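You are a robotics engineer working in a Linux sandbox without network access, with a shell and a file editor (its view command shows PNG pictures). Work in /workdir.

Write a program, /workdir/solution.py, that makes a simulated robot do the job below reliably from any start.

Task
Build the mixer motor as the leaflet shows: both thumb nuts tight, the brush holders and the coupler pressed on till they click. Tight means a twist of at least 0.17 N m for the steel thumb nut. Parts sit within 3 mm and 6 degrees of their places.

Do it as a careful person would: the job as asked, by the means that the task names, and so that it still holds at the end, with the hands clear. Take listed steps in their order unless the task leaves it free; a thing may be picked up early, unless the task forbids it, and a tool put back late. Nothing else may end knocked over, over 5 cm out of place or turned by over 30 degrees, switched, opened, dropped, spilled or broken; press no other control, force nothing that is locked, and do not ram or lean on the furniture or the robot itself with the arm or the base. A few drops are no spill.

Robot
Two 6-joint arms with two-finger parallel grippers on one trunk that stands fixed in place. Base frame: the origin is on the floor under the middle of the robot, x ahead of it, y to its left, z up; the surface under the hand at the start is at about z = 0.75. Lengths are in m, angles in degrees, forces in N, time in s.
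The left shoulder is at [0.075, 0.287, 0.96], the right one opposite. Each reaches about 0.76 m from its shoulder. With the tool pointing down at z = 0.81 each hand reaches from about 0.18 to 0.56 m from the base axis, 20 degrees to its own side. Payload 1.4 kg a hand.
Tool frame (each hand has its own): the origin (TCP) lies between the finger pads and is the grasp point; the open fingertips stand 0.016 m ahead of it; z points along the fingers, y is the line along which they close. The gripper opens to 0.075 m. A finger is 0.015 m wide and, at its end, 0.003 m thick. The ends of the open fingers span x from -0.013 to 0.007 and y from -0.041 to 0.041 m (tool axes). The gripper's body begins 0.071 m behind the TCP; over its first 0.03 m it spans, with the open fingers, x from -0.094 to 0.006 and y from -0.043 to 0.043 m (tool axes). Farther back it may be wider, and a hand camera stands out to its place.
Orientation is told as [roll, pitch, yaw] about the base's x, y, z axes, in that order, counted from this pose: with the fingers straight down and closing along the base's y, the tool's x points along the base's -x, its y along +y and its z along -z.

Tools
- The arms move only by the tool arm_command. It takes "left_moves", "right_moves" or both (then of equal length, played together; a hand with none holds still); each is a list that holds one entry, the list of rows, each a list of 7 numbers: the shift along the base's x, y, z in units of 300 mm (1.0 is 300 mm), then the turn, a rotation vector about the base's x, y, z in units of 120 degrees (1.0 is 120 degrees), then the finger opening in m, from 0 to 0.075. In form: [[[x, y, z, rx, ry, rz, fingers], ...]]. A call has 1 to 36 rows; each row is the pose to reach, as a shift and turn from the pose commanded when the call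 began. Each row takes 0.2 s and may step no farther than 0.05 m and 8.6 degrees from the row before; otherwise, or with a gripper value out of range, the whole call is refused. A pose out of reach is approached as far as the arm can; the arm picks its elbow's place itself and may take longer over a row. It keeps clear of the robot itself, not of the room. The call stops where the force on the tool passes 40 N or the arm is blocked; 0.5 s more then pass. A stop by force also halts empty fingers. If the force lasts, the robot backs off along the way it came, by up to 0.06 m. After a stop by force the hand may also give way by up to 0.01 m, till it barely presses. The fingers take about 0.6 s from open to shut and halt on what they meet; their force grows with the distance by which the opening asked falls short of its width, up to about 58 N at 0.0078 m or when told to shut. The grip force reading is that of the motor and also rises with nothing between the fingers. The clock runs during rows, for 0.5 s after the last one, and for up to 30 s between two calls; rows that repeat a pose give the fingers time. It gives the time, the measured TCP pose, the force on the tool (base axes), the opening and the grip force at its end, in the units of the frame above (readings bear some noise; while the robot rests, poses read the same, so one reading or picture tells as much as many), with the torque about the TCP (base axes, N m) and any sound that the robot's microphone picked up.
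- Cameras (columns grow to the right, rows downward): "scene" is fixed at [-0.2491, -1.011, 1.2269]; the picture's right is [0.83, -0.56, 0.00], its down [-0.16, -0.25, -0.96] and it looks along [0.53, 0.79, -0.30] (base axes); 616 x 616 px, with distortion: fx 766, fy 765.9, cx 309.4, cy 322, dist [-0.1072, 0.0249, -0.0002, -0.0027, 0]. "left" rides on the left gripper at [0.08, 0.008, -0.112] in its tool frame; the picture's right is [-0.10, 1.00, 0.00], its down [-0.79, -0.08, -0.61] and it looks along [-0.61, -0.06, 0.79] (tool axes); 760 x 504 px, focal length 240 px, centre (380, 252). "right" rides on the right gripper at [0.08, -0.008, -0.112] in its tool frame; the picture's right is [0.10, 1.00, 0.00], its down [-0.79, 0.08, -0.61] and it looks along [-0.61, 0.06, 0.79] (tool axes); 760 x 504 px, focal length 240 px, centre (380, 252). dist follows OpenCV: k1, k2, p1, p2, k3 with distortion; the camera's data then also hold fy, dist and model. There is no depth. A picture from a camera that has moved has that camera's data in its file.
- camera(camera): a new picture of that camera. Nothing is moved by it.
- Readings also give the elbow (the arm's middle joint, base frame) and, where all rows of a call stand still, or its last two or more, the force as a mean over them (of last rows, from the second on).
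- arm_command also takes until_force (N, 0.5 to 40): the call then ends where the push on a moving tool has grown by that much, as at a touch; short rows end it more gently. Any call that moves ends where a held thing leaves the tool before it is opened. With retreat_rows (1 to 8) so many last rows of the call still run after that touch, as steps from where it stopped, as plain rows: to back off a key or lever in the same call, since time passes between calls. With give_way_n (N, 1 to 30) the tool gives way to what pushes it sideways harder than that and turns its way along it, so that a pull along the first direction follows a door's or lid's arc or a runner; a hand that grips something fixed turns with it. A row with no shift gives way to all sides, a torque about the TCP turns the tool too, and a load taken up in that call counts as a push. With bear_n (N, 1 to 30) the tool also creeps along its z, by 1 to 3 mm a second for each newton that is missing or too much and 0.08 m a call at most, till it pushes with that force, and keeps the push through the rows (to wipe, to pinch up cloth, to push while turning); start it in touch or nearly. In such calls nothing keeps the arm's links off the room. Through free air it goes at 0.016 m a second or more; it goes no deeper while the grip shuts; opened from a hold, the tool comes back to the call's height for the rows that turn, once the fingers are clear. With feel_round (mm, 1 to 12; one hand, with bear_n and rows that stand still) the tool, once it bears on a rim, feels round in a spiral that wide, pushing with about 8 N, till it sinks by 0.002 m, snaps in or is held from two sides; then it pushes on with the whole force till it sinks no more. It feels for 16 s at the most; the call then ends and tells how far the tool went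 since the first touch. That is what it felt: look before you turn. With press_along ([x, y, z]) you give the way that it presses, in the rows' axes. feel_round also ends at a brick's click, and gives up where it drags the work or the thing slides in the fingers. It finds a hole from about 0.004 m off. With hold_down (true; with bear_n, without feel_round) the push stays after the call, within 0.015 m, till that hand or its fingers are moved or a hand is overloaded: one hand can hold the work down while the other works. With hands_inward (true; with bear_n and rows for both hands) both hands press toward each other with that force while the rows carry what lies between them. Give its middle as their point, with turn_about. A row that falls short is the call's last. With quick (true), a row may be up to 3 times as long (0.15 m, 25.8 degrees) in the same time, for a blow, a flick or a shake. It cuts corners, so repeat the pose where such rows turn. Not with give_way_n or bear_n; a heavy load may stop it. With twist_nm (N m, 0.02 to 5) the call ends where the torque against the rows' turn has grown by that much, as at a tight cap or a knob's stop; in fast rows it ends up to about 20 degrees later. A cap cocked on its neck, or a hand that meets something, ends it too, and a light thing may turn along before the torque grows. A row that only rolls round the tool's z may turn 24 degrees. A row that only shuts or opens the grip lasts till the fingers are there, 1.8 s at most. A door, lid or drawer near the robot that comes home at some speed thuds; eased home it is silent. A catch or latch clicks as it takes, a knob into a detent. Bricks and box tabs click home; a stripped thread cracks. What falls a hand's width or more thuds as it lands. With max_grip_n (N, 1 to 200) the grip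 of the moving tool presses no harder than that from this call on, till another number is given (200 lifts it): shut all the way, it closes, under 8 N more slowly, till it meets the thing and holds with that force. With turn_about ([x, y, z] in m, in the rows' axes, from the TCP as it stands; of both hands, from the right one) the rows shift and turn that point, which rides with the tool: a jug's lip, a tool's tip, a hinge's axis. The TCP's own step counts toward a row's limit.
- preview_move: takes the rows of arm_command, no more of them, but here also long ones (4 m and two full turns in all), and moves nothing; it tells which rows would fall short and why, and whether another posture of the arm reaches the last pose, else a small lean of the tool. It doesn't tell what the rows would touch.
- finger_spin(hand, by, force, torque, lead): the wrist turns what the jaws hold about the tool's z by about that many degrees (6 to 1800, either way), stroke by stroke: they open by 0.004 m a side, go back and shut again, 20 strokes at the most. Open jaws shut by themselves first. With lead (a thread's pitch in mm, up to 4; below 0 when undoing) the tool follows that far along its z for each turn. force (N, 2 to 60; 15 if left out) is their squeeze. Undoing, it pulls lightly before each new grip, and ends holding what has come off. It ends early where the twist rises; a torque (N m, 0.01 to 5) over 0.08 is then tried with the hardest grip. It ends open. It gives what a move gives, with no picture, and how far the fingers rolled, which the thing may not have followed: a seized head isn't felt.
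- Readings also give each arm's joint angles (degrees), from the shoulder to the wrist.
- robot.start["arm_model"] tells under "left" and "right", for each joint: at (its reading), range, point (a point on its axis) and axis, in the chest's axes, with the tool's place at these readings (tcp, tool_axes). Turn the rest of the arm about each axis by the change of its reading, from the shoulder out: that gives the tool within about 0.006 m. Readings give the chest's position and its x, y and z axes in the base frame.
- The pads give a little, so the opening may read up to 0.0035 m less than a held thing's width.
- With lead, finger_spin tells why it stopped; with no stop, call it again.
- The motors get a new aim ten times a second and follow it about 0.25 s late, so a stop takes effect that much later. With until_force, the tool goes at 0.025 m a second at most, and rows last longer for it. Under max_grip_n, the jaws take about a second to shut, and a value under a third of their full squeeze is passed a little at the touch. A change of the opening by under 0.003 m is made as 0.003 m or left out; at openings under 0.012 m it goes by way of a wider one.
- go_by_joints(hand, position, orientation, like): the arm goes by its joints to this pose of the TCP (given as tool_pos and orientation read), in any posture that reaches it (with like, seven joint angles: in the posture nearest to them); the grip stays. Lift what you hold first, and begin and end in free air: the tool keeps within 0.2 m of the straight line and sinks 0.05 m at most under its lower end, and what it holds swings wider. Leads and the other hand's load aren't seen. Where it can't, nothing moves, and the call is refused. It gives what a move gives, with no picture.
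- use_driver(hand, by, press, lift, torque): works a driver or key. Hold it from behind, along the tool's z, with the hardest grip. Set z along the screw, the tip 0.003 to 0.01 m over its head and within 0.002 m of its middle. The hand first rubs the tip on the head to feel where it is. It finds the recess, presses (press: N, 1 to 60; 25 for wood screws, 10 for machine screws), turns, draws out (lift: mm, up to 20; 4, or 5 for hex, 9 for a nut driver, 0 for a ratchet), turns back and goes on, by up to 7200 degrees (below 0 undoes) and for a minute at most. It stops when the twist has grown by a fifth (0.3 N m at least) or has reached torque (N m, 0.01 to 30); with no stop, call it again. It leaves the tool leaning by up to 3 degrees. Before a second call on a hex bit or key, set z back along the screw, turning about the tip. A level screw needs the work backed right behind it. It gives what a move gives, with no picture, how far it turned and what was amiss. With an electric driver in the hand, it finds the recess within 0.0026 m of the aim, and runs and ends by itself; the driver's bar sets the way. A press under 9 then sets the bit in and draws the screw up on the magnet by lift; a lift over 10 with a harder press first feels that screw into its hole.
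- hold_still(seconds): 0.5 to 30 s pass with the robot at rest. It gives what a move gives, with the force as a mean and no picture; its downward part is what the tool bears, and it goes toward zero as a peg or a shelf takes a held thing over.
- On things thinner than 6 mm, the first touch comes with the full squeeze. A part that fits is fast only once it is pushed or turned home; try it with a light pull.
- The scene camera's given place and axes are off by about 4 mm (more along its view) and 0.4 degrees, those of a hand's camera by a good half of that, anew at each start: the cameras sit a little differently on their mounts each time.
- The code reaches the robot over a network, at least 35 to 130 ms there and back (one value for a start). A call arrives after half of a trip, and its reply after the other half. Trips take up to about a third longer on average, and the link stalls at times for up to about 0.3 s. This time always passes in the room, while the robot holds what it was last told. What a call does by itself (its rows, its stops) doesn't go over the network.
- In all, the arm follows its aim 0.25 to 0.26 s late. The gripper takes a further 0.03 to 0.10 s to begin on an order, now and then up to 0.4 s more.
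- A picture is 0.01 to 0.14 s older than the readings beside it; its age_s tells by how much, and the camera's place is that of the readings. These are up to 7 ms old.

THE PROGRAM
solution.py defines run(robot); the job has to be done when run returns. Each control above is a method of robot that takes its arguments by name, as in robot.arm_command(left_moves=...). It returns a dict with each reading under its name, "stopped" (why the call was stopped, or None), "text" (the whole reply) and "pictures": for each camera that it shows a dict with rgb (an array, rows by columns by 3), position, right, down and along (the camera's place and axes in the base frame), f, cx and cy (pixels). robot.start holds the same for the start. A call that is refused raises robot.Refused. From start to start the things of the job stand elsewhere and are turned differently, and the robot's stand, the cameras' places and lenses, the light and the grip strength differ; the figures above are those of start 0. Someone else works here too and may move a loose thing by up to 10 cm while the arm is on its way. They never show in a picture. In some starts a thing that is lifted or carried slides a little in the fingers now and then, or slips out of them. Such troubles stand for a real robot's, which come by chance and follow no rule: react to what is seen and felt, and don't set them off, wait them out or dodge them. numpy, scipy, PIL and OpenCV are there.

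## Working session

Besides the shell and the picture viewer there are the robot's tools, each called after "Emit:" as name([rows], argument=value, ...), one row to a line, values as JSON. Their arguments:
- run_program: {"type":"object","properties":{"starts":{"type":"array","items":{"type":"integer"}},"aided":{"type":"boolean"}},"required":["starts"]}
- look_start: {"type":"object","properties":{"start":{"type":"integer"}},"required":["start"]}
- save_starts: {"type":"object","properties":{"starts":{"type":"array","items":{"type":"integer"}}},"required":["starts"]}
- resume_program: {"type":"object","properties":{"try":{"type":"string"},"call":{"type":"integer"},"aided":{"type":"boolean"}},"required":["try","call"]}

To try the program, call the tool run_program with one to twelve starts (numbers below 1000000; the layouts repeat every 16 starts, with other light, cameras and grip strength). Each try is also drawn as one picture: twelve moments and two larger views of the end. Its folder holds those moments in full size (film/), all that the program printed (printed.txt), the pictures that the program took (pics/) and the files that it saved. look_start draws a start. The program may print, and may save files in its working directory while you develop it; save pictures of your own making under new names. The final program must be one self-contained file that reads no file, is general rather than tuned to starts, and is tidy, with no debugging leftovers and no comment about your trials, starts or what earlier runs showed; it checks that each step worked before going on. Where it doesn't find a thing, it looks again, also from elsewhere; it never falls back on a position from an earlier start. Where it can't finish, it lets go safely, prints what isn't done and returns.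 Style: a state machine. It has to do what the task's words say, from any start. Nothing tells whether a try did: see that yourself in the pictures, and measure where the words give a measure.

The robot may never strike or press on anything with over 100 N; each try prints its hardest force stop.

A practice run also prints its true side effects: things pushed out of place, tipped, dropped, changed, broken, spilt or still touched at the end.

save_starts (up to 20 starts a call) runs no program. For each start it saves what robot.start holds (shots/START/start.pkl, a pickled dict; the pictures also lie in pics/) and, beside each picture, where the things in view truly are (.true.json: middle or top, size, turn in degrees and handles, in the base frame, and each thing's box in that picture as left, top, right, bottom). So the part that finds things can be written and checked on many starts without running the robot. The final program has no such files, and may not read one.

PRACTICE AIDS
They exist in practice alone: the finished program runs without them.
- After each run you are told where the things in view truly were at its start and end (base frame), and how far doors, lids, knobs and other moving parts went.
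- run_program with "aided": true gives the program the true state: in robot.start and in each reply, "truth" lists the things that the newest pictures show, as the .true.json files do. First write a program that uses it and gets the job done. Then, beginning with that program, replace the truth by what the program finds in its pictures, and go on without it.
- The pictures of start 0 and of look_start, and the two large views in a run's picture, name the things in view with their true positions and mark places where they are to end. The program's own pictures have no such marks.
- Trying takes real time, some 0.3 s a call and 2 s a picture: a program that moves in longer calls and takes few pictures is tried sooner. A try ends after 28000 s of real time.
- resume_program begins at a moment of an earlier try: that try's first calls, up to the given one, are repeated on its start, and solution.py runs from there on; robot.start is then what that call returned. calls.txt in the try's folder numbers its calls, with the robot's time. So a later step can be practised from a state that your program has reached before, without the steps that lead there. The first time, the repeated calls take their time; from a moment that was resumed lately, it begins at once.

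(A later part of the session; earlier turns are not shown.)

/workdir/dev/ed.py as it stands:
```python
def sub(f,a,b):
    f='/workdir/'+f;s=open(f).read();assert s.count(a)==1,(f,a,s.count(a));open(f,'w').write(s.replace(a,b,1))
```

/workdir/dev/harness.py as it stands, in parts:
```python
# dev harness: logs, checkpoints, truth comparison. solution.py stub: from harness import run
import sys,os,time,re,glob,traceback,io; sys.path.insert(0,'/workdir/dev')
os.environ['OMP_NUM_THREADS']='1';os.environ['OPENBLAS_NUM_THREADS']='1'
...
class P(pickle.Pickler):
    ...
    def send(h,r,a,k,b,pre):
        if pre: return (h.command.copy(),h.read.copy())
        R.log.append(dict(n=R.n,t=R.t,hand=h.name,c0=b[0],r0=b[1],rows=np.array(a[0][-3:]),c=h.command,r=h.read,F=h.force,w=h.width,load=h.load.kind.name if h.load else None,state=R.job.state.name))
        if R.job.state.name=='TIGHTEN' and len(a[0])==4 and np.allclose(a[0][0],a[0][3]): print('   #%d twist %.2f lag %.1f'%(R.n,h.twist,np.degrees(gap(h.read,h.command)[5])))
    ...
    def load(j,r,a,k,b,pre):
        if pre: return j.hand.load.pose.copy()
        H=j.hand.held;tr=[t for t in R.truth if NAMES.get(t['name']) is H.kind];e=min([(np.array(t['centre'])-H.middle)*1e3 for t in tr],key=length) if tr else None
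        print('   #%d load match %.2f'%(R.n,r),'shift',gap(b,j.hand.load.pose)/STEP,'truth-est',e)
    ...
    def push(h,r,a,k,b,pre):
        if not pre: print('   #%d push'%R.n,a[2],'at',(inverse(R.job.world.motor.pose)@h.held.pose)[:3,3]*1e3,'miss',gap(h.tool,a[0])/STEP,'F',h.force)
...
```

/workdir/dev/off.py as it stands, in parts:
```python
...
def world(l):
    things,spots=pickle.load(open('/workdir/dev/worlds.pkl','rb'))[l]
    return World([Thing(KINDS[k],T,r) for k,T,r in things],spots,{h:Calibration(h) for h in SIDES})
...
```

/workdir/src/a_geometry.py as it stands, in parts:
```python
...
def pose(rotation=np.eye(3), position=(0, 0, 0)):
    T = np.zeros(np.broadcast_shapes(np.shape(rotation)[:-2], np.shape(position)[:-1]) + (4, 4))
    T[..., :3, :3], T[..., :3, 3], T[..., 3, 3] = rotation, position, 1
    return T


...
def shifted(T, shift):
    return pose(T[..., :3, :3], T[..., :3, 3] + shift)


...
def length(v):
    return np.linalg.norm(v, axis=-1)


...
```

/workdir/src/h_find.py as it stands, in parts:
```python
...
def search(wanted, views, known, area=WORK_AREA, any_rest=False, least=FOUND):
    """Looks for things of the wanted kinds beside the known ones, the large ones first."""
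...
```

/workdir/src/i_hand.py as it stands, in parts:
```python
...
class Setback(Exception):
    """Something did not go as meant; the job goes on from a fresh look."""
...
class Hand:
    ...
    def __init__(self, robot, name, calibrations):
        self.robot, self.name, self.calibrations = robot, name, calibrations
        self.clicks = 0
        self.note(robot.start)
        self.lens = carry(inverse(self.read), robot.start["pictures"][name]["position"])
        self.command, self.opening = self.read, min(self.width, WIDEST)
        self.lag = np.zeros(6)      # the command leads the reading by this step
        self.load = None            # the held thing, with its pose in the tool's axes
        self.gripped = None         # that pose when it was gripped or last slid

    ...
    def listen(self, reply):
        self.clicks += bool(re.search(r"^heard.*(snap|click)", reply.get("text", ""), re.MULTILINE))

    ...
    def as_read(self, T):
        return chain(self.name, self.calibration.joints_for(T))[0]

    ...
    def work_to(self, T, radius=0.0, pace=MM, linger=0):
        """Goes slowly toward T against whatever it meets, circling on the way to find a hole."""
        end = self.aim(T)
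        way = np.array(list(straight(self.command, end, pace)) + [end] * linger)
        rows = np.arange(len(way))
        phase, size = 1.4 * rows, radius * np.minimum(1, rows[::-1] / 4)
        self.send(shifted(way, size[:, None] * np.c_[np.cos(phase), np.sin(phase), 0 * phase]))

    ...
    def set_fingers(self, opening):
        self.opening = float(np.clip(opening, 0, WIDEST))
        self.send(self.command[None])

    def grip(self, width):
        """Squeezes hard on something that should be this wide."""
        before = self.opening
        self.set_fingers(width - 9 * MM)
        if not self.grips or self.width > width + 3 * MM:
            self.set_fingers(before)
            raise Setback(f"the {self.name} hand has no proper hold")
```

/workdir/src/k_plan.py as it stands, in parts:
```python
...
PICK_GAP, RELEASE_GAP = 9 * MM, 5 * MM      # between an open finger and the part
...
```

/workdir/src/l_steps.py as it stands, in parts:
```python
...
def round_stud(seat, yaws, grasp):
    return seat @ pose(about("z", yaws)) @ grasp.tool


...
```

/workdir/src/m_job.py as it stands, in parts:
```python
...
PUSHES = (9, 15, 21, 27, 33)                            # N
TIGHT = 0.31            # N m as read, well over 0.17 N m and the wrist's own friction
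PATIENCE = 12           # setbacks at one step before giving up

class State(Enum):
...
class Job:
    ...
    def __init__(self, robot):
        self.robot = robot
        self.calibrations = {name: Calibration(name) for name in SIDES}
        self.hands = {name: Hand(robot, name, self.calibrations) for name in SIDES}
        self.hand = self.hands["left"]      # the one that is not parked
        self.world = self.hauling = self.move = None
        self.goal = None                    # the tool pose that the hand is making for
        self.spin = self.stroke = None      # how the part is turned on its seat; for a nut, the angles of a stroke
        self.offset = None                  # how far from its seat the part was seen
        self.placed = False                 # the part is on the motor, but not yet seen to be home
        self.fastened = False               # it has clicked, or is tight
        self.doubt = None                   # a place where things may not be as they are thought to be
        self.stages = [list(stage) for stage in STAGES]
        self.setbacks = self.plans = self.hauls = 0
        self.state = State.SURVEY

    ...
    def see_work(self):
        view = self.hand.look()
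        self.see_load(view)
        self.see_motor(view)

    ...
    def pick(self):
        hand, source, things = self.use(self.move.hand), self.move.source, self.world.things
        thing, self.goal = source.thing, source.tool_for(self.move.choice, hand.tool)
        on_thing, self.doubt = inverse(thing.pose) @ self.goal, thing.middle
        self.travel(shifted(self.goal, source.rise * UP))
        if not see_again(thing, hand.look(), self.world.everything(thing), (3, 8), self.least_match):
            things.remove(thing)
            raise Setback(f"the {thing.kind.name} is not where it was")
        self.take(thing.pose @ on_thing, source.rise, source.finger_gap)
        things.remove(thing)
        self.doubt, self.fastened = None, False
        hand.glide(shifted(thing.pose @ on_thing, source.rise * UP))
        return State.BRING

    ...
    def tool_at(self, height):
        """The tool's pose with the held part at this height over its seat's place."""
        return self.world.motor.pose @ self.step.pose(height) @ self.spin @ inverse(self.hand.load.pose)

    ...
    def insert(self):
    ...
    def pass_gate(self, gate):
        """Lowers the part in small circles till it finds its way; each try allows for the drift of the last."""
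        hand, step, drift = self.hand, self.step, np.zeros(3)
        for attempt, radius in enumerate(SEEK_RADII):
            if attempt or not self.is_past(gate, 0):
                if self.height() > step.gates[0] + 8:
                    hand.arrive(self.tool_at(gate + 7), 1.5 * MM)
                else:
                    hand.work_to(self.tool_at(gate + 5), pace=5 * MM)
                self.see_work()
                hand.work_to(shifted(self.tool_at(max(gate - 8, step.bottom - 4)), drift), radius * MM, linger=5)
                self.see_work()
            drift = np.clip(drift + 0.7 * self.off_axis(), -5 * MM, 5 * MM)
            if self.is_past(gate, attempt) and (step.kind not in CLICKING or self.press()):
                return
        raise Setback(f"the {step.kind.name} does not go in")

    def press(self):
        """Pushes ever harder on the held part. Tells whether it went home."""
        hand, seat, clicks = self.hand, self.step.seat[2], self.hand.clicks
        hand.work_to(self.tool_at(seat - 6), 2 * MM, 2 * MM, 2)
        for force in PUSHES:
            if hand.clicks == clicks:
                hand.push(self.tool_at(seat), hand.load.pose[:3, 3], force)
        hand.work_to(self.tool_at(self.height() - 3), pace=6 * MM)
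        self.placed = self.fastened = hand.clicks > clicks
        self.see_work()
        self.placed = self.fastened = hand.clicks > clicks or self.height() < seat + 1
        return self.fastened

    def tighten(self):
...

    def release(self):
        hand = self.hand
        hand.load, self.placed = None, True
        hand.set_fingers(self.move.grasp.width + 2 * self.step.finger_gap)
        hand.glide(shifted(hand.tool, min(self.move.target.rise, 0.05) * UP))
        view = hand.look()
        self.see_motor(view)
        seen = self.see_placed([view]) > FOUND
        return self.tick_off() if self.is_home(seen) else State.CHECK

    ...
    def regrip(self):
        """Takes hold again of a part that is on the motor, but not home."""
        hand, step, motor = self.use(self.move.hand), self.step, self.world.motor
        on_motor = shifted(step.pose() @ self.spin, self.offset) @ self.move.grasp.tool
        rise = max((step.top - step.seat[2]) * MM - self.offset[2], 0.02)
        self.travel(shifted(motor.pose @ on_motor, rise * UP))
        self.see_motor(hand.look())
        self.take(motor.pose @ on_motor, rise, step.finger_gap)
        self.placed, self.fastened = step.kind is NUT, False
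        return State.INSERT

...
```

```bash
cd /workdir; cp -r src dev/src_ctx9; cat dev/ed.py; cat > /tmp/e1.py <<'E'
import sys; sys.path.insert(0,'/workdir/dev')
from ed import sub
H='i_hand';J='m_job'
import os
def f(n): return n
sub(H,"        self.clicks = 0\n","        self.clicked = False\n")
sub(H,'''        self.clicks += bool(re.search(''','''        self.clicked |= bool(re.search(''')
sub(H,'''            short = re.search(r"out of reach.*?row (\\d+)", self.text)
            self.command = commands[count - 1]
''','''            short = re.search(r"out of reach.*?row (\\d+)", self.text)
            if short and not self.stopped and length(self.force) > 8:       # held up, so far from its command
                self.command = [self.command, *commands][int(short[1]) - 1]
                return False
            self.command = commands[count - 1]
''')
sub(J,"        self.doubt, self.fastened = None, False\n","        self.doubt, self.tight, hand.clicked = None, False, False\n")
sub(J,"        self.fastened = False               # it has clicked, or is tight\n","        self.tight = False                  # the nut in work has been seen to bear the twist\n")
sub(J,"(step.kind not in CLICKING or self.press()):","(step.kind not in CLICKING or self.press(attempt)):")
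a=open('/workdir/src/m_job.py').read()
i=a.index("    def press(self):");k=a.index("    def release(self):")
a=a[:i]+'''    def press(self, attempt):
        """Pushes ever harder on the held part, unless it stands on a rim. Tells whether it clicked."""
        hand, seat = self.hand, self.step.seat[2]
        hand.work_to(self.tool_at(seat - 6), 2 * MM, 2 * MM, 2)
        for force in PUSHES:
            if hand.clicked or not hand.push(self.tool_at(seat), hand.load.pose[:3, 3], force):
                break
            if self.height() > seat + 4.6 + 0.5 * attempt:
                break
        hand.work_to(self.tool_at(self.height() - 3), pace=6 * MM)
        self.placed = hand.clicked
        self.see_work()
        return hand.clicked

    def tighten(self):
        """Spins the nut down stroke by stroke; once the twist has risen, goes on in steps and reads it."""
        hand, step, yaws, grasp = self.hand, self.step, self.stroke, self.move.grasp
        start, press = self.height(), 4 * MM * (yaws[1:] > yaws[-3])
        self.placed, snug = True, False

        def wind(poses, rises=0.0, **options):
            return hand.send(shifted(hand.as_read(poses), np.multiply.outer(rises + hand.lag[2], UP)), **options)

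        for turns in np.arange(0, 11, (yaws[0] - yaws[-1]) / 360):
            height = max(start - THREAD * turns, step.seat[2] + 2)
            tools = round_stud(self.world.motor.pose @ step.pose(height), yaws, grasp)
            if snug:
                twists = [0]
                for tool in tools[1:12]:
                    if np.mean(twists[-2:]) <= TIGHT:
                        wind(np.array([tool] * 4))
                        twists.append(hand.twist)
                self.tight = np.mean(twists[-2:]) > TIGHT or np.mean(twists[-4:]) > 0.85 * TIGHT      # or the pads slip
                if self.tight:
                    return State.RELEASE
                snug = np.mean(twists[-4:]) > 0.5 * TIGHT
            else:
                snug = not wind(tools[1:], -press, twist_nm=0.2)
            hand.set_fingers(grasp.width + 2 * RELEASE_GAP)
            wind(tools[np.argmin(length(gap(hand.tool, tools)[:, 3:]))::-1])
            miss = gap(hand.tool, tools[0])
            hand.lag[2] = np.clip(hand.lag[2] + 0.5 * miss[2], -8 * MM, 8 * MM)
            if length(miss[:2]) > 4.5 * MM:       # a finger has caught on the bridge
                wind(tools[[0, 0, 0, 0]], np.array([12, 12, 6, 0]) * MM)
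            hand.grip(grasp.width)
        raise Setback("the nut does not tighten")

'''+a[k:]
open('/workdir/src/m_job.py','w').write(a)
sub(J,'''            return self.fastened
        return seen and self.offset[2] < 3.2 * MM and (self.fastened or self.step.kind is not NUT)''','''            return self.hands[self.move.hand].clicked
        return seen and self.offset[2] < 3.2 * MM and (self.tight or self.step.kind is not NUT)''')
sub(J,"self.placed, self.fastened = step.kind is NUT, False","self.placed, self.tight = step.kind is NUT, False")
sub(J,"PATIENCE = 12 ","THREAD = 1              # mm a turn\nPATIENCE = 12 ")
E
python3 /tmp/e1.py; grep -n "fastened\|clicks" src/*.py dev/harness.py; cat src/j_world.py; sed -n 110,251p src/k_plan.py
```

```text
def sub(f,a,b):
    f='/workdir/'+f;s=open(f).read();assert s.count(a)==1,(f,a,s.count(a));open(f,'w').write(s.replace(a,b,1))
src/i_hand.py:43:        self.clicks = 0
src/i_hand.py:61:        self.clicks += bool(re.search(r"^heard.*(snap|click)", reply.get("text", ""), re.MULTILINE))
src/m_job.py:45:        self.fastened = False               # it has clicked, or is tight
src/m_job.py:267:        self.doubt, self.fastened = None, False
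src/m_job.py:370:        hand, seat, clicks = self.hand, self.step.seat[2], self.hand.clicks
src/m_job.py:373:            if hand.clicks == clicks:
src/m_job.py:376:        self.placed = self.fastened = hand.clicks > clicks
src/m_job.py:378:        self.placed = self.fastened = hand.clicks > clicks or self.height() < seat + 1
src/m_job.py:379:        return self.fastened
src/m_job.py:398:                self.fastened = np.mean(twists[-2:]) > TIGHT or np.mean(twists[-4:]) > 0.85 * TIGHT      # or the pads slip
src/m_job.py:399:                if self.fastened:
src/m_job.py:437:            return self.fastened
src/m_job.py:438:        return seen and self.offset[2] < 3.2 * MM and (self.fastened or self.step.kind is not NUT)
src/m_job.py:456:        self.placed, self.fastened = step.kind is NUT, False


# ---------------------------------------------------------------- the room as the robot knows it

FAR = 0.03      # clearances are measured up to this
WRIST = box_corners(-84, -4, 40, -280, -200)


def robot_cloud():
    """Points on the robot's own shelf, arm bases and mast, with the distance that it keeps from them."""
    shelf = [(x, y, 0.858) for x in spaced(0.08, 0.172, 0.02) for y in spaced(-0.445, 0.445, 0.012)]
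    front = [(0.172, y, z) for z in (0.797, 0.812, 0.827, 0.842) for y in spaced(-0.445, 0.445, 0.012)]
    posts = [(*spot, z) for at in ((0.06, 0.3), (0.06, -0.3), (0, 0))
             for spot in ring(0.05, 10, at) for z in spaced(0.86, 1.1, 0.025)]
    return np.array(shelf + front + posts)


def leaning_plane(spots):
    """x = a + b * y + c * height of the leaflet's face, and the spots on it."""
    terms = np.c_[np.ones(len(spots)), spots[:, 1], spots[:, 2] - BENCH]
    samples = np.random.default_rng(0).integers(len(spots), size=(300, 3))
    planes = (np.linalg.pinv(terms[samples]) @ spots[samples, :1])[..., 0]
    on_plane = np.abs(planes @ terms.T - spots[:, 0]) < 4 * MM
    on_plane = on_plane[np.argmax(on_plane.sum(1) * (np.abs(planes[:, 1]) < 0.6) * (np.abs(planes[:, 2]) < 1))]
    return np.linalg.lstsq(terms[on_plane], spots[on_plane, 0], rcond=None)[0], on_plane


def clutter_clouds(spots, things):
    """Points on whatever else stands on the bench, and on a guard line that carries on the leaflet's foot."""
    skins = np.vstack([thing.skin for thing in things])
    spots = spots[(spots[:, 2] > BENCH + 0.012) & (spots[:, 2] < BENCH + 0.4) & within(spots, np.array([[0.2, -0.8], [0.95, 0.8]]))]
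    spots = spots[cKDTree(skins[:, :2]).query(spots[:, :2])[0] > 0.02]
    clouds, guard = [robot_cloud()], np.zeros((0, 3))
    if len(spots) > 40:
        (a, b, c), on_plane = leaning_plane(spots)
        low, high = np.percentile(spots[on_plane, 1], [1, 99]) + [-0.04, 0.04]
        y, z = (grid.ravel() for grid in np.meshgrid(spaced(low, high, 0.012), spaced(0, 0.35, 0.012)))
        clouds.append(np.c_[a + b * y + c * z, y, BENCH + z])
        y, z = (grid.ravel() for grid in np.meshgrid(spaced(-0.6, 0.6, 0.015), spaced(0, 0.11, 0.015)))
        guard = np.c_[a + b * y + 0.02, y, BENCH + z][(y > high) | (z < 0.03)]
        spots = spots[~on_plane & (spots[:, 0] < a + b * spots[:, 1] + 0.06)]
    backed = cKDTree(spots).query(spots, 3)[0][:, -1] < 0.03
    clouds += [spaced(spot * [1, 1, 0] + BENCH * UP, spot, 0.012) for spot in spots[backed]]
    return np.vstack(clouds), guard


class Bulk:
    """The gripper, with what it holds, as convex pieces in the tool's axes."""

    def __init__(self, opening, load=None):
        pieces = gripper_pieces(opening) + CAMERA + [WRIST] + ([load.skin] if load else [])
        solids = gripper_solids(round(opening / MM))
        solids = solids + [half_spaces(piece) for piece in pieces[len(solids):]]
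        self.planes = np.vstack(solids).astype(np.float32)
        self.firsts = np.cumsum([0] + [len(planes) for planes in solids[:-1]])
        self.corners = np.vstack(pieces)
        self.box = self.corners.min(0) - FAR, self.corners.max(0) + FAR

    def clearance(self, tools, cloud):
        """For each tool pose, the distance to the nearest point of the cloud."""
        corners, result = carry(tools, self.corners), np.full(len(tools), FAR)
        cloud = cloud[((cloud > corners.min((0, 1)) - FAR) & (cloud < corners.max((0, 1)) + FAR)).all(1)]
        for i, T in enumerate(tools):
            local = (cloud - T[:3, 3]) @ T[:3, :3]
            local = local[((local > self.box[0]) & (local < self.box[1])).all(1)].astype(np.float32)
            if len(local):
                outside = np.maximum.reduceat(self.planes[:, :3] @ local.T + self.planes[:, 3:], self.firsts)
                result[i] = min(result[i], outside.min())
        return result

    def height(self, tools, behind=np.inf):
        """How far the lowest corner is above the bench; only those with the tool's z under behind count."""
        return (tools[..., 2, :3] @ self.corners[self.corners[:, 2] < behind].T).min(-1) + tools[..., 2, 3] - BENCH


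class World:
    """The loose parts, the motor as far as it is built, and what else is in the way."""

    def __init__(self, things, spots, arms):
        self.arms = arms        # each hand's calibration
        self.shunned = []       # tool poses at which something has gone wrong
        self.things = [thing for thing in things if thing.kind is not FRAME]
        self.motor = next(thing for thing in things if thing.kind is FRAME)
        self.fitted = []        # things with their poses in the frame's axes
        self.clutter, self.guard = clutter_clouds(spots, things)
        ground = np.vstack([thing.skin[:, :2] for thing in things])
        self.area, self.outline = bounds(ground), half_spaces(ground)

    def inland(self, spots):
        """How far spots lie within the stretch that is surely bench, as things lay on it."""
        return -(spots @ self.outline[:, :2].T + self.outline[:, 2]).max(-1)

    def everything(self, *without):
        return [thing for thing in self.things + [self.motor] if thing not in without]

    def cloud(self, *without):
        return np.vstack([thing.skin for thing in self.everything(*without)] + [self.clutter, self.guard])

    def drop_guard(self, thing):
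        """Gives up the guard line near a thing that cannot be had otherwise. Tells whether any of it was there."""
        near = length(self.guard[:, :2] - thing.middle[:2]) < 0.14
        self.guard = self.guard[~near]
        return near.any()

    def add_fitted(self, part):
        self.fitted.append(part)
        shape = Shape(2.5).join(FRAME.shape, np.eye(4))
        for part in self.fitted:
            shape.join(part.kind.shape, part.pose)
        self.motor.kind = Kind("motor", shape, STUD_TOP, period=180)

    def missing(self, in_work=()):
        """The kind of each thing whose place is not known."""
        return lacking([thing.kind for thing in self.things + self.fitted] + [FRAME, *in_work])

    def update(self, views, area, in_work, least):
        """Forgets the things in the area that are not where they were, and looks there for the missing ones."""
        for thing in (thing for thing in self.everything() if within(thing.middle, area)):
            others, before = self.everything(thing), thing.pose
            near = [view for view in views if length(view.eye - thing.middle) < 0.32]
            if len(sightings(thing, near, others)) > 1 and relocate(thing, near, others) < (FAINT + least) / 2:
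                thing.pose = before
                if thing is self.motor:
                    self.find_motor(views, area)
                else:
                    self.things.remove(thing)
        for thing in search(self.missing(in_work), views, self.everything(), area, True, least):
            self.things.append(thing)
            self.clutter = self.clutter[length(self.clutter[:, :2] - thing.middle[:2]) > thing.kind.radius + 0.005]

    def find_motor(self, views, area):
        for frame in search([FRAME], views, [], area):
            yaw = heading(self.motor.pose) + wrap(heading(frame.pose) - heading(self.motor.pose), 180)
            self.motor.pose = FRAME.resting(frame.rest, yaw, frame.middle[:2])

    def free_spots(self, thing, reserved, count=24):
        """Well-spread places on the bench with the most room for the thing and the fingers."""
        spots = spots_in(self.area, 0.012)
        spots = spots[self.inland(spots) > thing.kind.radius - 0.01]
        room = cKDTree(np.vstack([self.cloud(thing)[:, :2], *reserved])).query(spots)[0]
        room = np.minimum(room - max(thing.kind.radius + 0.006, 0.032), 0.032) - 0.005 * np.abs(spots[:, 1])
        chosen = []
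        while len(chosen) < count and room.max() > 0:
            chosen.append(spots[np.argmax(room)])
            room[length(spots - chosen[-1]) < 0.05] = 0
        return chosen


def spots_in(area, step):
    return np.stack(np.meshgrid(*(spaced(a, b, step) for a, b in np.transpose(area))), -1).reshape(-1, 2)


def raised(hand, q, height):
    """A posture near q with the tool at least this high, drawn in as far as the reach demands."""
    T = chain(hand, q)[0]
    inward = -about("z", q[0])[:, 0] * np.arange(0, 0.3, 0.01)[:, None]
    position = T[:3, 3] + max(0, height - T[2, 3]) * UP + inward
    eased = tool_axes(q[0], np.clip(q[3], 5, 35), q[4] / 2) @ about("z", -q[5])
    postures = joints_for(hand, np.stack([pose(R, position) for R in (T[:3, :3], eased)], 1).reshape(-1, 4, 4))
    detour = np.add.outer(length(inward), [0, 0.04]).ravel()
    return postures[np.argmin(detour + 0.1 * np.maximum(5 - joint_room(postures), 0))]


def route(arm, start, end, cloud, bulk):
    """Postures by which the arm gets from one posture to another with room to spare, going no higher than it must."""
    hand, heights = arm.hand, (0.83, 0.87, 0.91, 0.95, 1.0)
    plans = [[]] + [[raised(hand, start, z), raised(hand, end, z)] for z in heights]
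    plans += [[raised(hand, start, a), raised(hand, (start + end) / 2, 1.02), raised(hand, end, b)]
              for a in heights[::2] for b in heights[::2]]
    best = -np.inf, None
    for plan in plans:
        postures = [start] + plan + [end]
        tools = arm.tool_at(np.vstack([start] + [swing(hand, a, b, 0.015) for a, b in zip(postures, postures[1:])]))
        room = np.minimum(bulk.clearance(tools, cloud), bulk.height(tools))
        gone = np.r_[0, np.cumsum(length(np.diff(tools[:, :3, 3], axis=0)))]
        needed = np.minimum(0.024, np.minimum(room[0] + 0.15 * gone, room[-1] + 0.15 * (gone[-1] - gone)))
        best = max(best, ((room - needed).min(), postures[1:]), key=lambda pair: pair[0])
        if best[0] > -2 * MM:
            break
    if best[0] < -0.016:
        raise Setback(f"the {hand} hand has no free way")
    return best[1]
        self.thing, self.cloud, self.rise, self.finger_gap, self.least_room = thing, cloud, rise, finger_gap, least_room
        self.grasps, tools, bulk = grasps_of(thing.kind), self.tools, bulk_at(40)
        tilt = np.degrees(np.arccos(np.clip(-tools[..., 2, 2], -1, 1)))
        upright = tilt < 60
        tools = tools[upright]
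        cost = (((tilt / 28) ** 2 + [grasp.pinch.cost / 2 for grasp in self.grasps])[upright]
                + shortfall(bulk.height(tools), 0, 1.5 * MM) + shortfall(bulk.height(tools, 0), 3 * MM, 12 * MM))
        cost += sum(REGRASP_COST * likeness(tools, other) for other in world.shunned)
        self.costs = np.full((len(SIDES),) + tilt.shape, np.inf)        # for each hand, symmetry and grasp
        self.costs[:, upright] = [cost + reach_cost(world.arms[hand], tools, rise) for hand in SIDES]
        self.checked = False

    @property
    def tools(self):
        turned = self.thing.pose @ symmetries(self.thing.kind, self.thing.pose)
        return turned[:, None] @ np.array([grasp.tool for grasp in grasps_of(self.thing.kind)])

    @property
    def best(self):
        """The cost of each choice of hand and grasp."""
        return self.costs.min(1).ravel()

    def check(self):
        """Adds the cost of what is in the way."""
        tools = self.tools
        for pinch in PINCHES[self.thing.kind] if not self.checked else ():
            open_ = np.isfinite(self.costs).any(0) & [grasp.pinch == pinch for grasp in self.grasps]
            if open_.any():
                room = np.minimum(*(bulk_at(round(pinch.width + 2 * spare / MM)).clearance(tools[open_], self.cloud)
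                                    for spare in (0, self.finger_gap)))
                self.costs[:, open_] += shortfall(room, self.least_room, self.least_room + 9 * MM)
        self.checked = True
        return self

    def keep(self, choice):
        """Leaves only one hand and grasp, as the part is held so already."""
        hand, grasp = divmod(choice, len(self.grasps))
        self.costs[:], self.costs[hand, :, grasp] = np.inf, self.costs[hand, :, grasp].copy()
        return self

    def tool_for(self, choice, near):
        """The best tool pose for this hand and grasp; of much the same ones, that with the least turn from near."""
        hand, grasp = divmod(choice, len(self.grasps))
        tools, costs = self.tools[:, grasp], self.costs[hand, :, grasp]
        return tools[np.argmin(costs + 0.15 * length(gap(near, tools)[:, 3:]))]


@dataclass
class Move:
    """One carry: from where the thing is to a stop on the bench or to its seat."""
    source: Placement
    target: Placement
    choice: int
    cost: float

    @property
    def hand(self):
        return list(SIDES)[self.choice // len(self.source.grasps)]

    @property
    def grasp(self):
        return self.source.grasps[self.choice % len(self.source.grasps)]


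def plan_move(source, goals, stops=list):
    """The first carry of the cheapest way to one of the goals. stops() gives the places for changing the grasp."""
    stops = lru_cache(stops)
    source.check()
    while True:
        cost, way = cheapest_way(source, goals, [])
        if cost > REGRASP_COST + 1:
            cost, way = cheapest_way(source, goals, stops())
        if not np.isfinite(cost):
            return None
        if all(placement.checked for placement in way):
            return Move(source, way[0], int(np.argmin(source.best + way[0].best)), cost)
        for placement in way:
            placement.check()


def cheapest_way(source, goals, stops):
    """The cost and the placements of the best way to a goal. Each stop is a pair: as put down, and as taken up."""
    at_goal = np.array([goal.best for goal in goals])
    onward, ways = at_goal.min(0), [[goals[i]] for i in at_goal.argmin(0)]      # for a part held by each choice
    if stops:
        put, taken = (np.array([placement.best for placement in column]) for column in zip(*stops))
        for _ in range(4):
            leaving = taken + onward
            arriving = put + REGRASP_COST + leaving.min(1)[:, None]
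            ways = [[*stops[i], *ways[leaving[i].argmin()]] if arriving[i, choice] < onward[choice] else ways[choice]
                    for choice, i in enumerate(arriving.argmin(0))]
            onward = np.minimum(onward, arriving.min(0))
    total = source.best + onward
    return total.min(), ways[total.argmin()]


def on_bench(thing, world, cloud, finger_gap=PICK_GAP, least_room=3 * MM):
    """The hand hovers over its grasp so that it clears the thing, to look at it."""
    return Placement(thing, world, cloud, min(thing.skin[:, 2].max() - BENCH, 0.038) + 0.016, finger_gap, least_room)


def ways_to_take(thing, world):
    """The thing where it lies: with the fingers well open, then for a tight spot."""
    cloud = world.cloud(thing)
    yield on_bench(thing, world, cloud)
    yield on_bench(thing, world, cloud, 4 * MM, 0.5 * MM)


def askew(kind, rest):
    """A rest tipped by five degrees more: let go like that, the thing rights itself."""
    low = [(kind.shape.skin @ about("y", tip)[2]).min() / MM for tip in (rest[0], rest[0] + 5)]
    return rest[0] + 5, rest[1] + low[0] - low[1]


def stops_for(thing, world, reserved=()):
    """Where the thing may be put down, lying as it does or nearer upright. The armature is only laid on its side."""
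    kind, cloud, stops = thing.kind, world.cloud(thing), []
    rests = kind.rests[1:] if kind is ARMATURE else [rest for rest in kind.rests if rest[0] <= thing.rest[0]]
    for spot, rest in product(world.free_spots(thing, reserved), rests):
        def placements(lying, period):
            return [on_bench(Thing(kind, kind.resting(lying, yaw, spot), rest), world, cloud, least_room=5 * MM)
                    for yaw in range(0, period, 30)]

        settled = placements(rest, 360 if rest[0] == 90 else kind.period or 30)
        stops += zip(settled, settled)
        if rest[0] < thing.rest[0]:
            stops += zip(placements(askew(kind, rest), 360), cycle(settled))
    return stops


def plan_aside(source, world, reserved=()):
    """A carry that takes a thing to a free place, away from the reserved spots."""
    goals = [put for put, taken in stops_for(source.thing, world, reserved) if put is taken]
    return plan_move(source, goals) if goals else None


def clear_away(thing, world, reserved):
    return first_of(plan_aside(source, world, reserved) for source in ways_to_take(thing, world))


def first_of(options):
    return next(filter(None, options), None)Traceback (most recent call last):
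  File "/tmp/e1.py", line 6, in <module>
    sub(H,"        self.clicks = 0\n","        self.clicked = False\n")
    ~~~^^^^^^^^^^^^^^^^^^^^^^^^^^^^^^^^^^^^^^^^^^^^^^^^^^^^^^^^^^^^^^^^
  File "/workdir/dev/ed.py", line 2, in sub
    f='/workdir/'+f;s=open(f).read();assert s.count(a)==1,(f,a,s.count(a));open(f,'w').write(s.replace(a,b,1))
                      ~~~~^^^
FileNotFoundError: [Errno 2] No such file or directory: '/workdir/i_hand'
```

```bash
cd /workdir; sed -i "s|H='i_hand';J='m_job'|H='src/i_hand.py';J='src/m_job.py'|" /tmp/e1.py; python3 /tmp/e1.py; grep -n "fastened\|clicks" src/*.py dev/harness.py; cat src/a_geometry.py src/b_shape.py src/e_view.py
```

```text
import re
from copy import copy
from dataclasses import dataclass, replace
from enum import Enum, auto
from functools import cached_property, lru_cache
from itertools import cycle, islice, product

import cv2
import numpy as np
from scipy import sparse
from scipy.sparse.csgraph import connected_components
from scipy.spatial import ConvexHull, cKDTree
from scipy.spatial.transform import Rotation

MM = 1e-3
UP = np.array([0.0, 0.0, 1.0])
BENCH = 0.75
STEP = np.array([MM, MM, MM, np.radians(1), np.radians(1), np.radians(1)])      # a pose step in mm and degrees


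# ---------------------------------------------------------------- geometry

def pose(rotation=np.eye(3), position=(0, 0, 0)):
    T = np.zeros(np.broadcast_shapes(np.shape(rotation)[:-2], np.shape(position)[:-1]) + (4, 4))
    T[..., :3, :3], T[..., :3, 3], T[..., 3, 3] = rotation, position, 1
    return T


def turn(vector):
    return Rotation.from_rotvec(vector).as_matrix()


def turn_vector(rotation):
    return Rotation.from_matrix(rotation).as_rotvec()


def about(axis, degrees):
    c, s = np.cos(np.radians(degrees)), np.sin(np.radians(degrees))
    i, j = (("xyz".index(axis) + k) % 3 for k in (1, 2))
    R = np.tile(np.eye(3), np.shape(degrees) + (1, 1))
    R[..., i, i], R[..., i, j], R[..., j, i], R[..., j, j] = c, -s, s, c
    return R


def inverse(T):
    return np.linalg.inv(T)


def carry(T, points):
    """Points given in T's axes, in the axes that T is given in. With many T, one set of points for each."""
    origin = T[:3, 3] if T.ndim == 2 else T[..., None, :3, 3]
    return np.asarray(points) @ np.swapaxes(T[..., :3, :3], -1, -2) + origin


def shifted(T, shift):
    return pose(T[..., :3, :3], T[..., :3, 3] + shift)


def nudged(T, step):
    """T shifted by step[:3] and turned about its own origin by step[3:]."""
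    return pose(turn(step[..., 3:]) @ T[..., :3, :3], T[..., :3, 3] + step[..., :3])


def gap(A, B):
    """The step that nudges A to B."""
    turning = turn_vector(B[..., :3, :3] @ np.swapaxes(A[..., :3, :3], -1, -2))
    return np.concatenate([B[..., :3, 3] - A[..., :3, 3], turning], -1)


def heading(T):
    return angle(T[..., 1, 0], T[..., 0, 0])


def angle(y, x):
    return np.degrees(np.arctan2(y, x))


def wrap(degrees, period=360):
    return (degrees + period / 2) % period - period / 2


def length(v):
    return np.linalg.norm(v, axis=-1)


def unit(v):
    return v / np.maximum(length(v), 1e-12)[..., None]


def half_spaces(points):
    """Rows [n, d] of the convex hull of points: n.p + d < 0 inside."""
    return np.unique(ConvexHull(points).equations.round(7), axis=0)


# ---------------------------------------------------------------- shapes

class Shape:
    """Edges, solids and colour marks of a thing. Built in mm, kept in m."""

    def __init__(self, spacing=2.0):
        self.spacing = spacing
        self.points, self.tangents, self.skin, self.marks = np.zeros((4, 0, 3))
        self.barrels, self.solids, self.colour = [], [], None

    def _edge(self, points, tangents):
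        self.points = np.vstack([self.points, points * MM])
        self.tangents = np.vstack([self.tangents, tangents])
        return self

    def line(self, a, b):
        a, b = np.array(a, float), np.array(b, float)
        n = max(1, round(length(b - a) / self.spacing))
        return self._edge(a + (b - a) * (np.arange(n)[:, None] + 0.5) / n, np.tile(unit(b - a), (n, 1)))

    def loop(self, corners, *heights):
        for z in heights:
            for a, b in zip(corners, np.roll(corners, -1, 0)):
                self.line([*a, z], [*b, z])
        return self

    def posts(self, corners, z0, z1):
        for corner in corners:
            self.line([*corner, z0], [*corner, z1])
        return self

    def circle(self, r, *heights, at=(0, 0), arc=(0, 360)):
        span = arc[1] - arc[0]
        n = max(round(12 * span / 360), round(np.radians(span) * r / self.spacing))
        a = np.radians(arc[0] + span * (np.arange(n) + 0.5) / n)
        for z in heights:
            self._edge(np.c_[at[0] + r * np.cos(a), at[1] + r * np.sin(a), np.full(n, z)],
                       np.c_[-np.sin(a), np.cos(a), np.zeros(n)])
        return self

    def prism(self, corners, z0, z1):
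        """A convex solid: it hides what lies behind it and is in the gripper's way."""
        self.solids.append(half_spaces(np.array([[*c, z] for c in corners for z in (z0, z1)]) * MM))
        middle = np.mean(corners, 0)
        rim = np.vstack([spaced(a, b, 7)[:-1] for a, b in zip(corners, np.roll(corners, -1, 0))])
        rings = int(length(rim - middle).min() / 9) + 1
        lid = np.vstack([middle + (rim - middle) * k / rings for k in range(1, rings + 1)])
        layers = [np.c_[rim, np.full(len(rim), z)] for z in spaced(z0, z1, 8)[:-1]] + [np.c_[lid, np.full(len(lid), z1)]]
        self.skin = np.vstack([self.skin] + [layer * MM for layer in layers])
        return self

    def barrel(self, r, z0, z1, at=(0, 0)):
        """An upright cylinder; its two outline edges depend on the view."""
        heights = spaced(z0, z1, min(self.spacing, (z1 - z0) / 3))[1:-1]
        self.barrels.append((np.array([[*at, z] for z in heights]) * MM, r * MM))
        return self.prism(ring(r, 6 if r < 5 else 12, at), z0, z1)

    def rim(self, r, z):
        """A thin round wall's top: it is in the gripper's way, but hides nothing."""
        self.skin = np.vstack([self.skin, np.insert(ring(r, 32), 2, z, axis=1) * MM])
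        return self

    def paint(self, colour, corners, *heights):
        self.colour = np.array(colour)
        self.marks = np.vstack([self.marks, np.array([[*c, z] for c in corners for z in heights]) * MM])
        return self

    def join(self, other, T):
        """Takes in another shape, placed at T."""
        self._edge(carry(T, other.points) / MM, other.tangents @ T[:3, :3].T)
        self.skin = np.vstack([self.skin, carry(T, other.skin)])
        self.barrels += [(carry(T, centres), r) for centres, r in other.barrels]
        self.solids += [planes @ inverse(T) for planes in other.solids]
        return self

    def outline(self, eye):
        """Edge points and tangents that show from eye, in the shape's own axes."""
        points, tangents = [self.points], [self.tangents]
        for centres, r in self.barrels:
            axis = unit(centres[-1] - centres[0])
            across = np.cross(axis, eye - centres[0])
            c = r / max(length(across), r)
            for side in (1, -1):
                points.append(centres + r * (c * np.cross(unit(across), axis) + side * np.sqrt(1 - c * c) * unit(across)))
                tangents.append(np.tile(axis, (len(centres), 1)))
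        points, tangents = np.vstack(points), np.vstack(tangents)
        shown = ~hidden(eye, points, self.solids)
        return points[shown], tangents[shown]


def spaced(a, b, step):
    """Even steps from a to b, both included."""
    return np.linspace(a, b, int(np.ceil(np.linalg.norm(np.subtract(b, a)) / step)) + 1)


def ring(r, n, at=(0, 0)):
    a = np.arange(n) * 2 * np.pi / n
    return np.c_[at[0] + r * np.cos(a), at[1] + r * np.sin(a)]


def rectangle(half_x, half_y, at=(0, 0)):
    return mirrored([(half_x, half_y)]) + at


def mirrored(quarter):
    """A polygon from the corners of its first quadrant."""
    q = np.array(quarter, float)
    return np.vstack([q, q[::-1] * [-1, 1], -q, q[::-1] * [1, -1]])


def hidden(eye, points, solids, skin=0.6 * MM):
    """Which points lie behind one of the convex solids (shrunk by skin), seen from eye."""
    out = np.zeros(len(points), bool)
    for planes in solids:
        start = planes[:, :3] @ eye + planes[:, 3] + skin
        slope = (points - eye) @ planes[:, :3].T
        slope[np.abs(slope) < 1e-9] = 1e-9
        cut = -start / slope
        enter = np.where(slope < 0, cut, 0).max(1)
        leave = np.where(slope > 0, cut, 1).min(1)
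        out |= enter < np.minimum(leave, 1)
    return out


# ---------------------------------------------------------------- pictures

TONE_SCALE = 8000.0
TONES = (np.log(np.arange(256) + 30.0) * TONE_SCALE).astype(np.uint16)
VIEW_SLACK = np.array([0.4, 0.45, 0.3, 0.06, 0.06, 0.12])       # mm and degrees that a calibration leaves open


class View:
    """A picture of a hand camera, with the place that it was taken from."""

    def __init__(self, picture, calibration, joints, opening):
        self.rgb = np.ascontiguousarray(picture["rgb"], np.uint8)
        self.focal, self.centre = picture["f"], np.array([picture["cx"], picture["cy"]]) - 0.5
        self.hand, self.joints, self.opening = calibration.hand, joints, opening
        self.mount = calibration.mount
        self.camera = calibration.tool_at(joints) @ self.mount

    @property
    def eye(self):
        return self.camera[:3, 3]

    @property
    def tool(self):
        return self.camera @ inverse(self.mount)

    def local(self, points):
        return (points - self.eye) @ self.camera[:3, :3]

    def project(self, points):
        local = self.local(points)
        return self.focal * local[..., :2] / np.maximum(local[..., 2:], 0.005) + self.centre

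    def slopes(self, points):
        """How the pixels of points move when these are shifted: [point, pixel axis, base axis]."""
        local = self.local(points)
        depth = np.maximum(local[:, 2], 0.005)[:, None, None]
        axes = self.camera[:3, :3].T
        return self.focal * (axes[:2] - local[:, :2, None] / depth * axes[2]) / depth

    def rays(self, pixels):
        return np.c_[(pixels - self.centre) / self.focal, np.ones(len(pixels))] @ self.camera[:3, :3].T

    def covers(self, points):
        pixels = self.project(points)
        size = np.array(self.rgb.shape[1::-1])
        return (self.local(points)[..., 2] > 0.02) & (pixels > 3).all(-1) & (pixels < size - 4).all(-1)

    def sees(self, points):
        """In the picture and beside the gripper."""
        seen = self.covers(points)
        pixels = self.project(points[seen]).astype(int)
        seen[seen] = self.open_field[pixels[:, 1], pixels[:, 0]] > 0
        return seen

    def behind(self, points, things):
        """Which points the gripper or one of the things hides."""
        to_tool = inverse(self.tool)
        out = hidden(self.mount[:3, 3], carry(to_tool, points), gripper_solids(round(self.opening / MM)), -1.0 * MM)
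        for thing in things:
            to_thing = inverse(thing.pose)
            out |= hidden(carry(to_thing, self.eye), carry(to_thing, points), thing.kind.shape.solids, -0.3 * MM)
        return out

    @cached_property
    def open_field(self):
        mask = np.full(self.rgb.shape[:2], 255, np.uint8)
        for piece in gripper_pieces(self.opening):
            corners = self.project(carry(self.tool, np.maximum(piece, [-1, -1, -0.15])))
            cv2.fillConvexPoly(mask, cv2.convexHull(corners.round().astype(np.int32)), 0)
        return cv2.erode(mask, np.ones((15, 15), np.uint8))

    @cached_property
    def tones(self):
        return cv2.GaussianBlur(TONES[self.rgb], (0, 0), 0.6)

    @cached_property
    def edgels(self):
        """Pixel, normal (as an angle) and weight of every point on an edge."""
        gx, gy = (cv2.Scharr(self.tones, cv2.CV_32F, *d, scale=1 / 16 / TONE_SCALE) for d in ((1, 0), (0, 1)))
        total = np.ones((1, 3), np.float32) / 3
        xx, yy, xy = (cv2.transform(term, total) for term in (gx * gx, gy * gy, gx * gy))
        strength = np.sqrt(np.hypot(xx - yy, 2 * xy))
        floor = max(0.03, 3 * np.median(strength[::5, ::5]))
        rows, columns = np.nonzero(strength[1:-1, 1:-1] > floor)
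        at = rows + 1, columns + 1
        normal = 0.5 * np.arctan2(2 * xy[at], xx[at] - yy[at])
        pixels, across = np.c_[at[1], at[0]].astype(np.float32), np.c_[np.cos(normal), np.sin(normal)]
        before, here, after = sample(strength, pixels - across), strength[at], sample(strength, pixels + across)
        ridge = (here > before) & (here >= after)
        pixels += across * (0.5 * (before - after) / np.minimum(before + after - 2 * here, -1e-6))[:, None]
        weight = here ** 2 / (here ** 2 + (2 * floor) ** 2)
        return pixels[ridge], normal[ridge], weight[ridge]

    @cached_property
    def edge_field(self):
        """Per pixel, the edges near it as a vector at twice their normal's angle."""
        return gather(*self.edgels, self.rgb.shape[:2], 1.0)

    def colours(self, points):
        return sample(self.rgb, self.project(points)).astype(float)


def sample(image, pixels):
    flat = pixels.reshape(-1, 2).astype(np.float32)
    padded = np.zeros((-(-(len(flat) + 1) // 256) * 256, 2), np.float32)
    padded[:len(flat)] = flat
    values = cv2.remap(image, padded.reshape(-1, 256, 2), None, cv2.INTER_LINEAR, borderMode=cv2.BORDER_REPLICATE)
    return values.reshape((-1,) + image.shape[2:])[:len(flat)].reshape(pixels.shape[:-1] + image.shape[2:])


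def gather(spots, normal, weight, size, blur):
    """Edge points as a field of doubled-angle vectors; a clear line gives length 1."""
    corner = np.floor(spots).astype(int)
    keep = (corner >= 0).all(1) & (corner < np.array(size[::-1]) - 1).all(1)
    corner, share, normal, weight = corner[keep], (spots - corner)[keep], normal[keep], weight[keep]
    index = (corner[:, 1] * size[1] + corner[:, 0])[:, None] + [0, 1, size[1], size[1] + 1]
    shares = (np.c_[1 - share[:, 1], share[:, 1]][:, :, None] * np.c_[1 - share[:, 0], share[:, 0]][:, None]).reshape(-1, 4)
    field = np.dstack([np.bincount(index.ravel(), (shares * (weight * wave(2 * normal))[:, None]).ravel(),
                                   size[0] * size[1]).reshape(size) for wave in (np.cos, np.sin)])
    return cv2.GaussianBlur(field.astype(np.float32), (0, 0), blur) * float(np.sqrt(2 * np.pi * (blur ** 2 + 1 / 6)))
```

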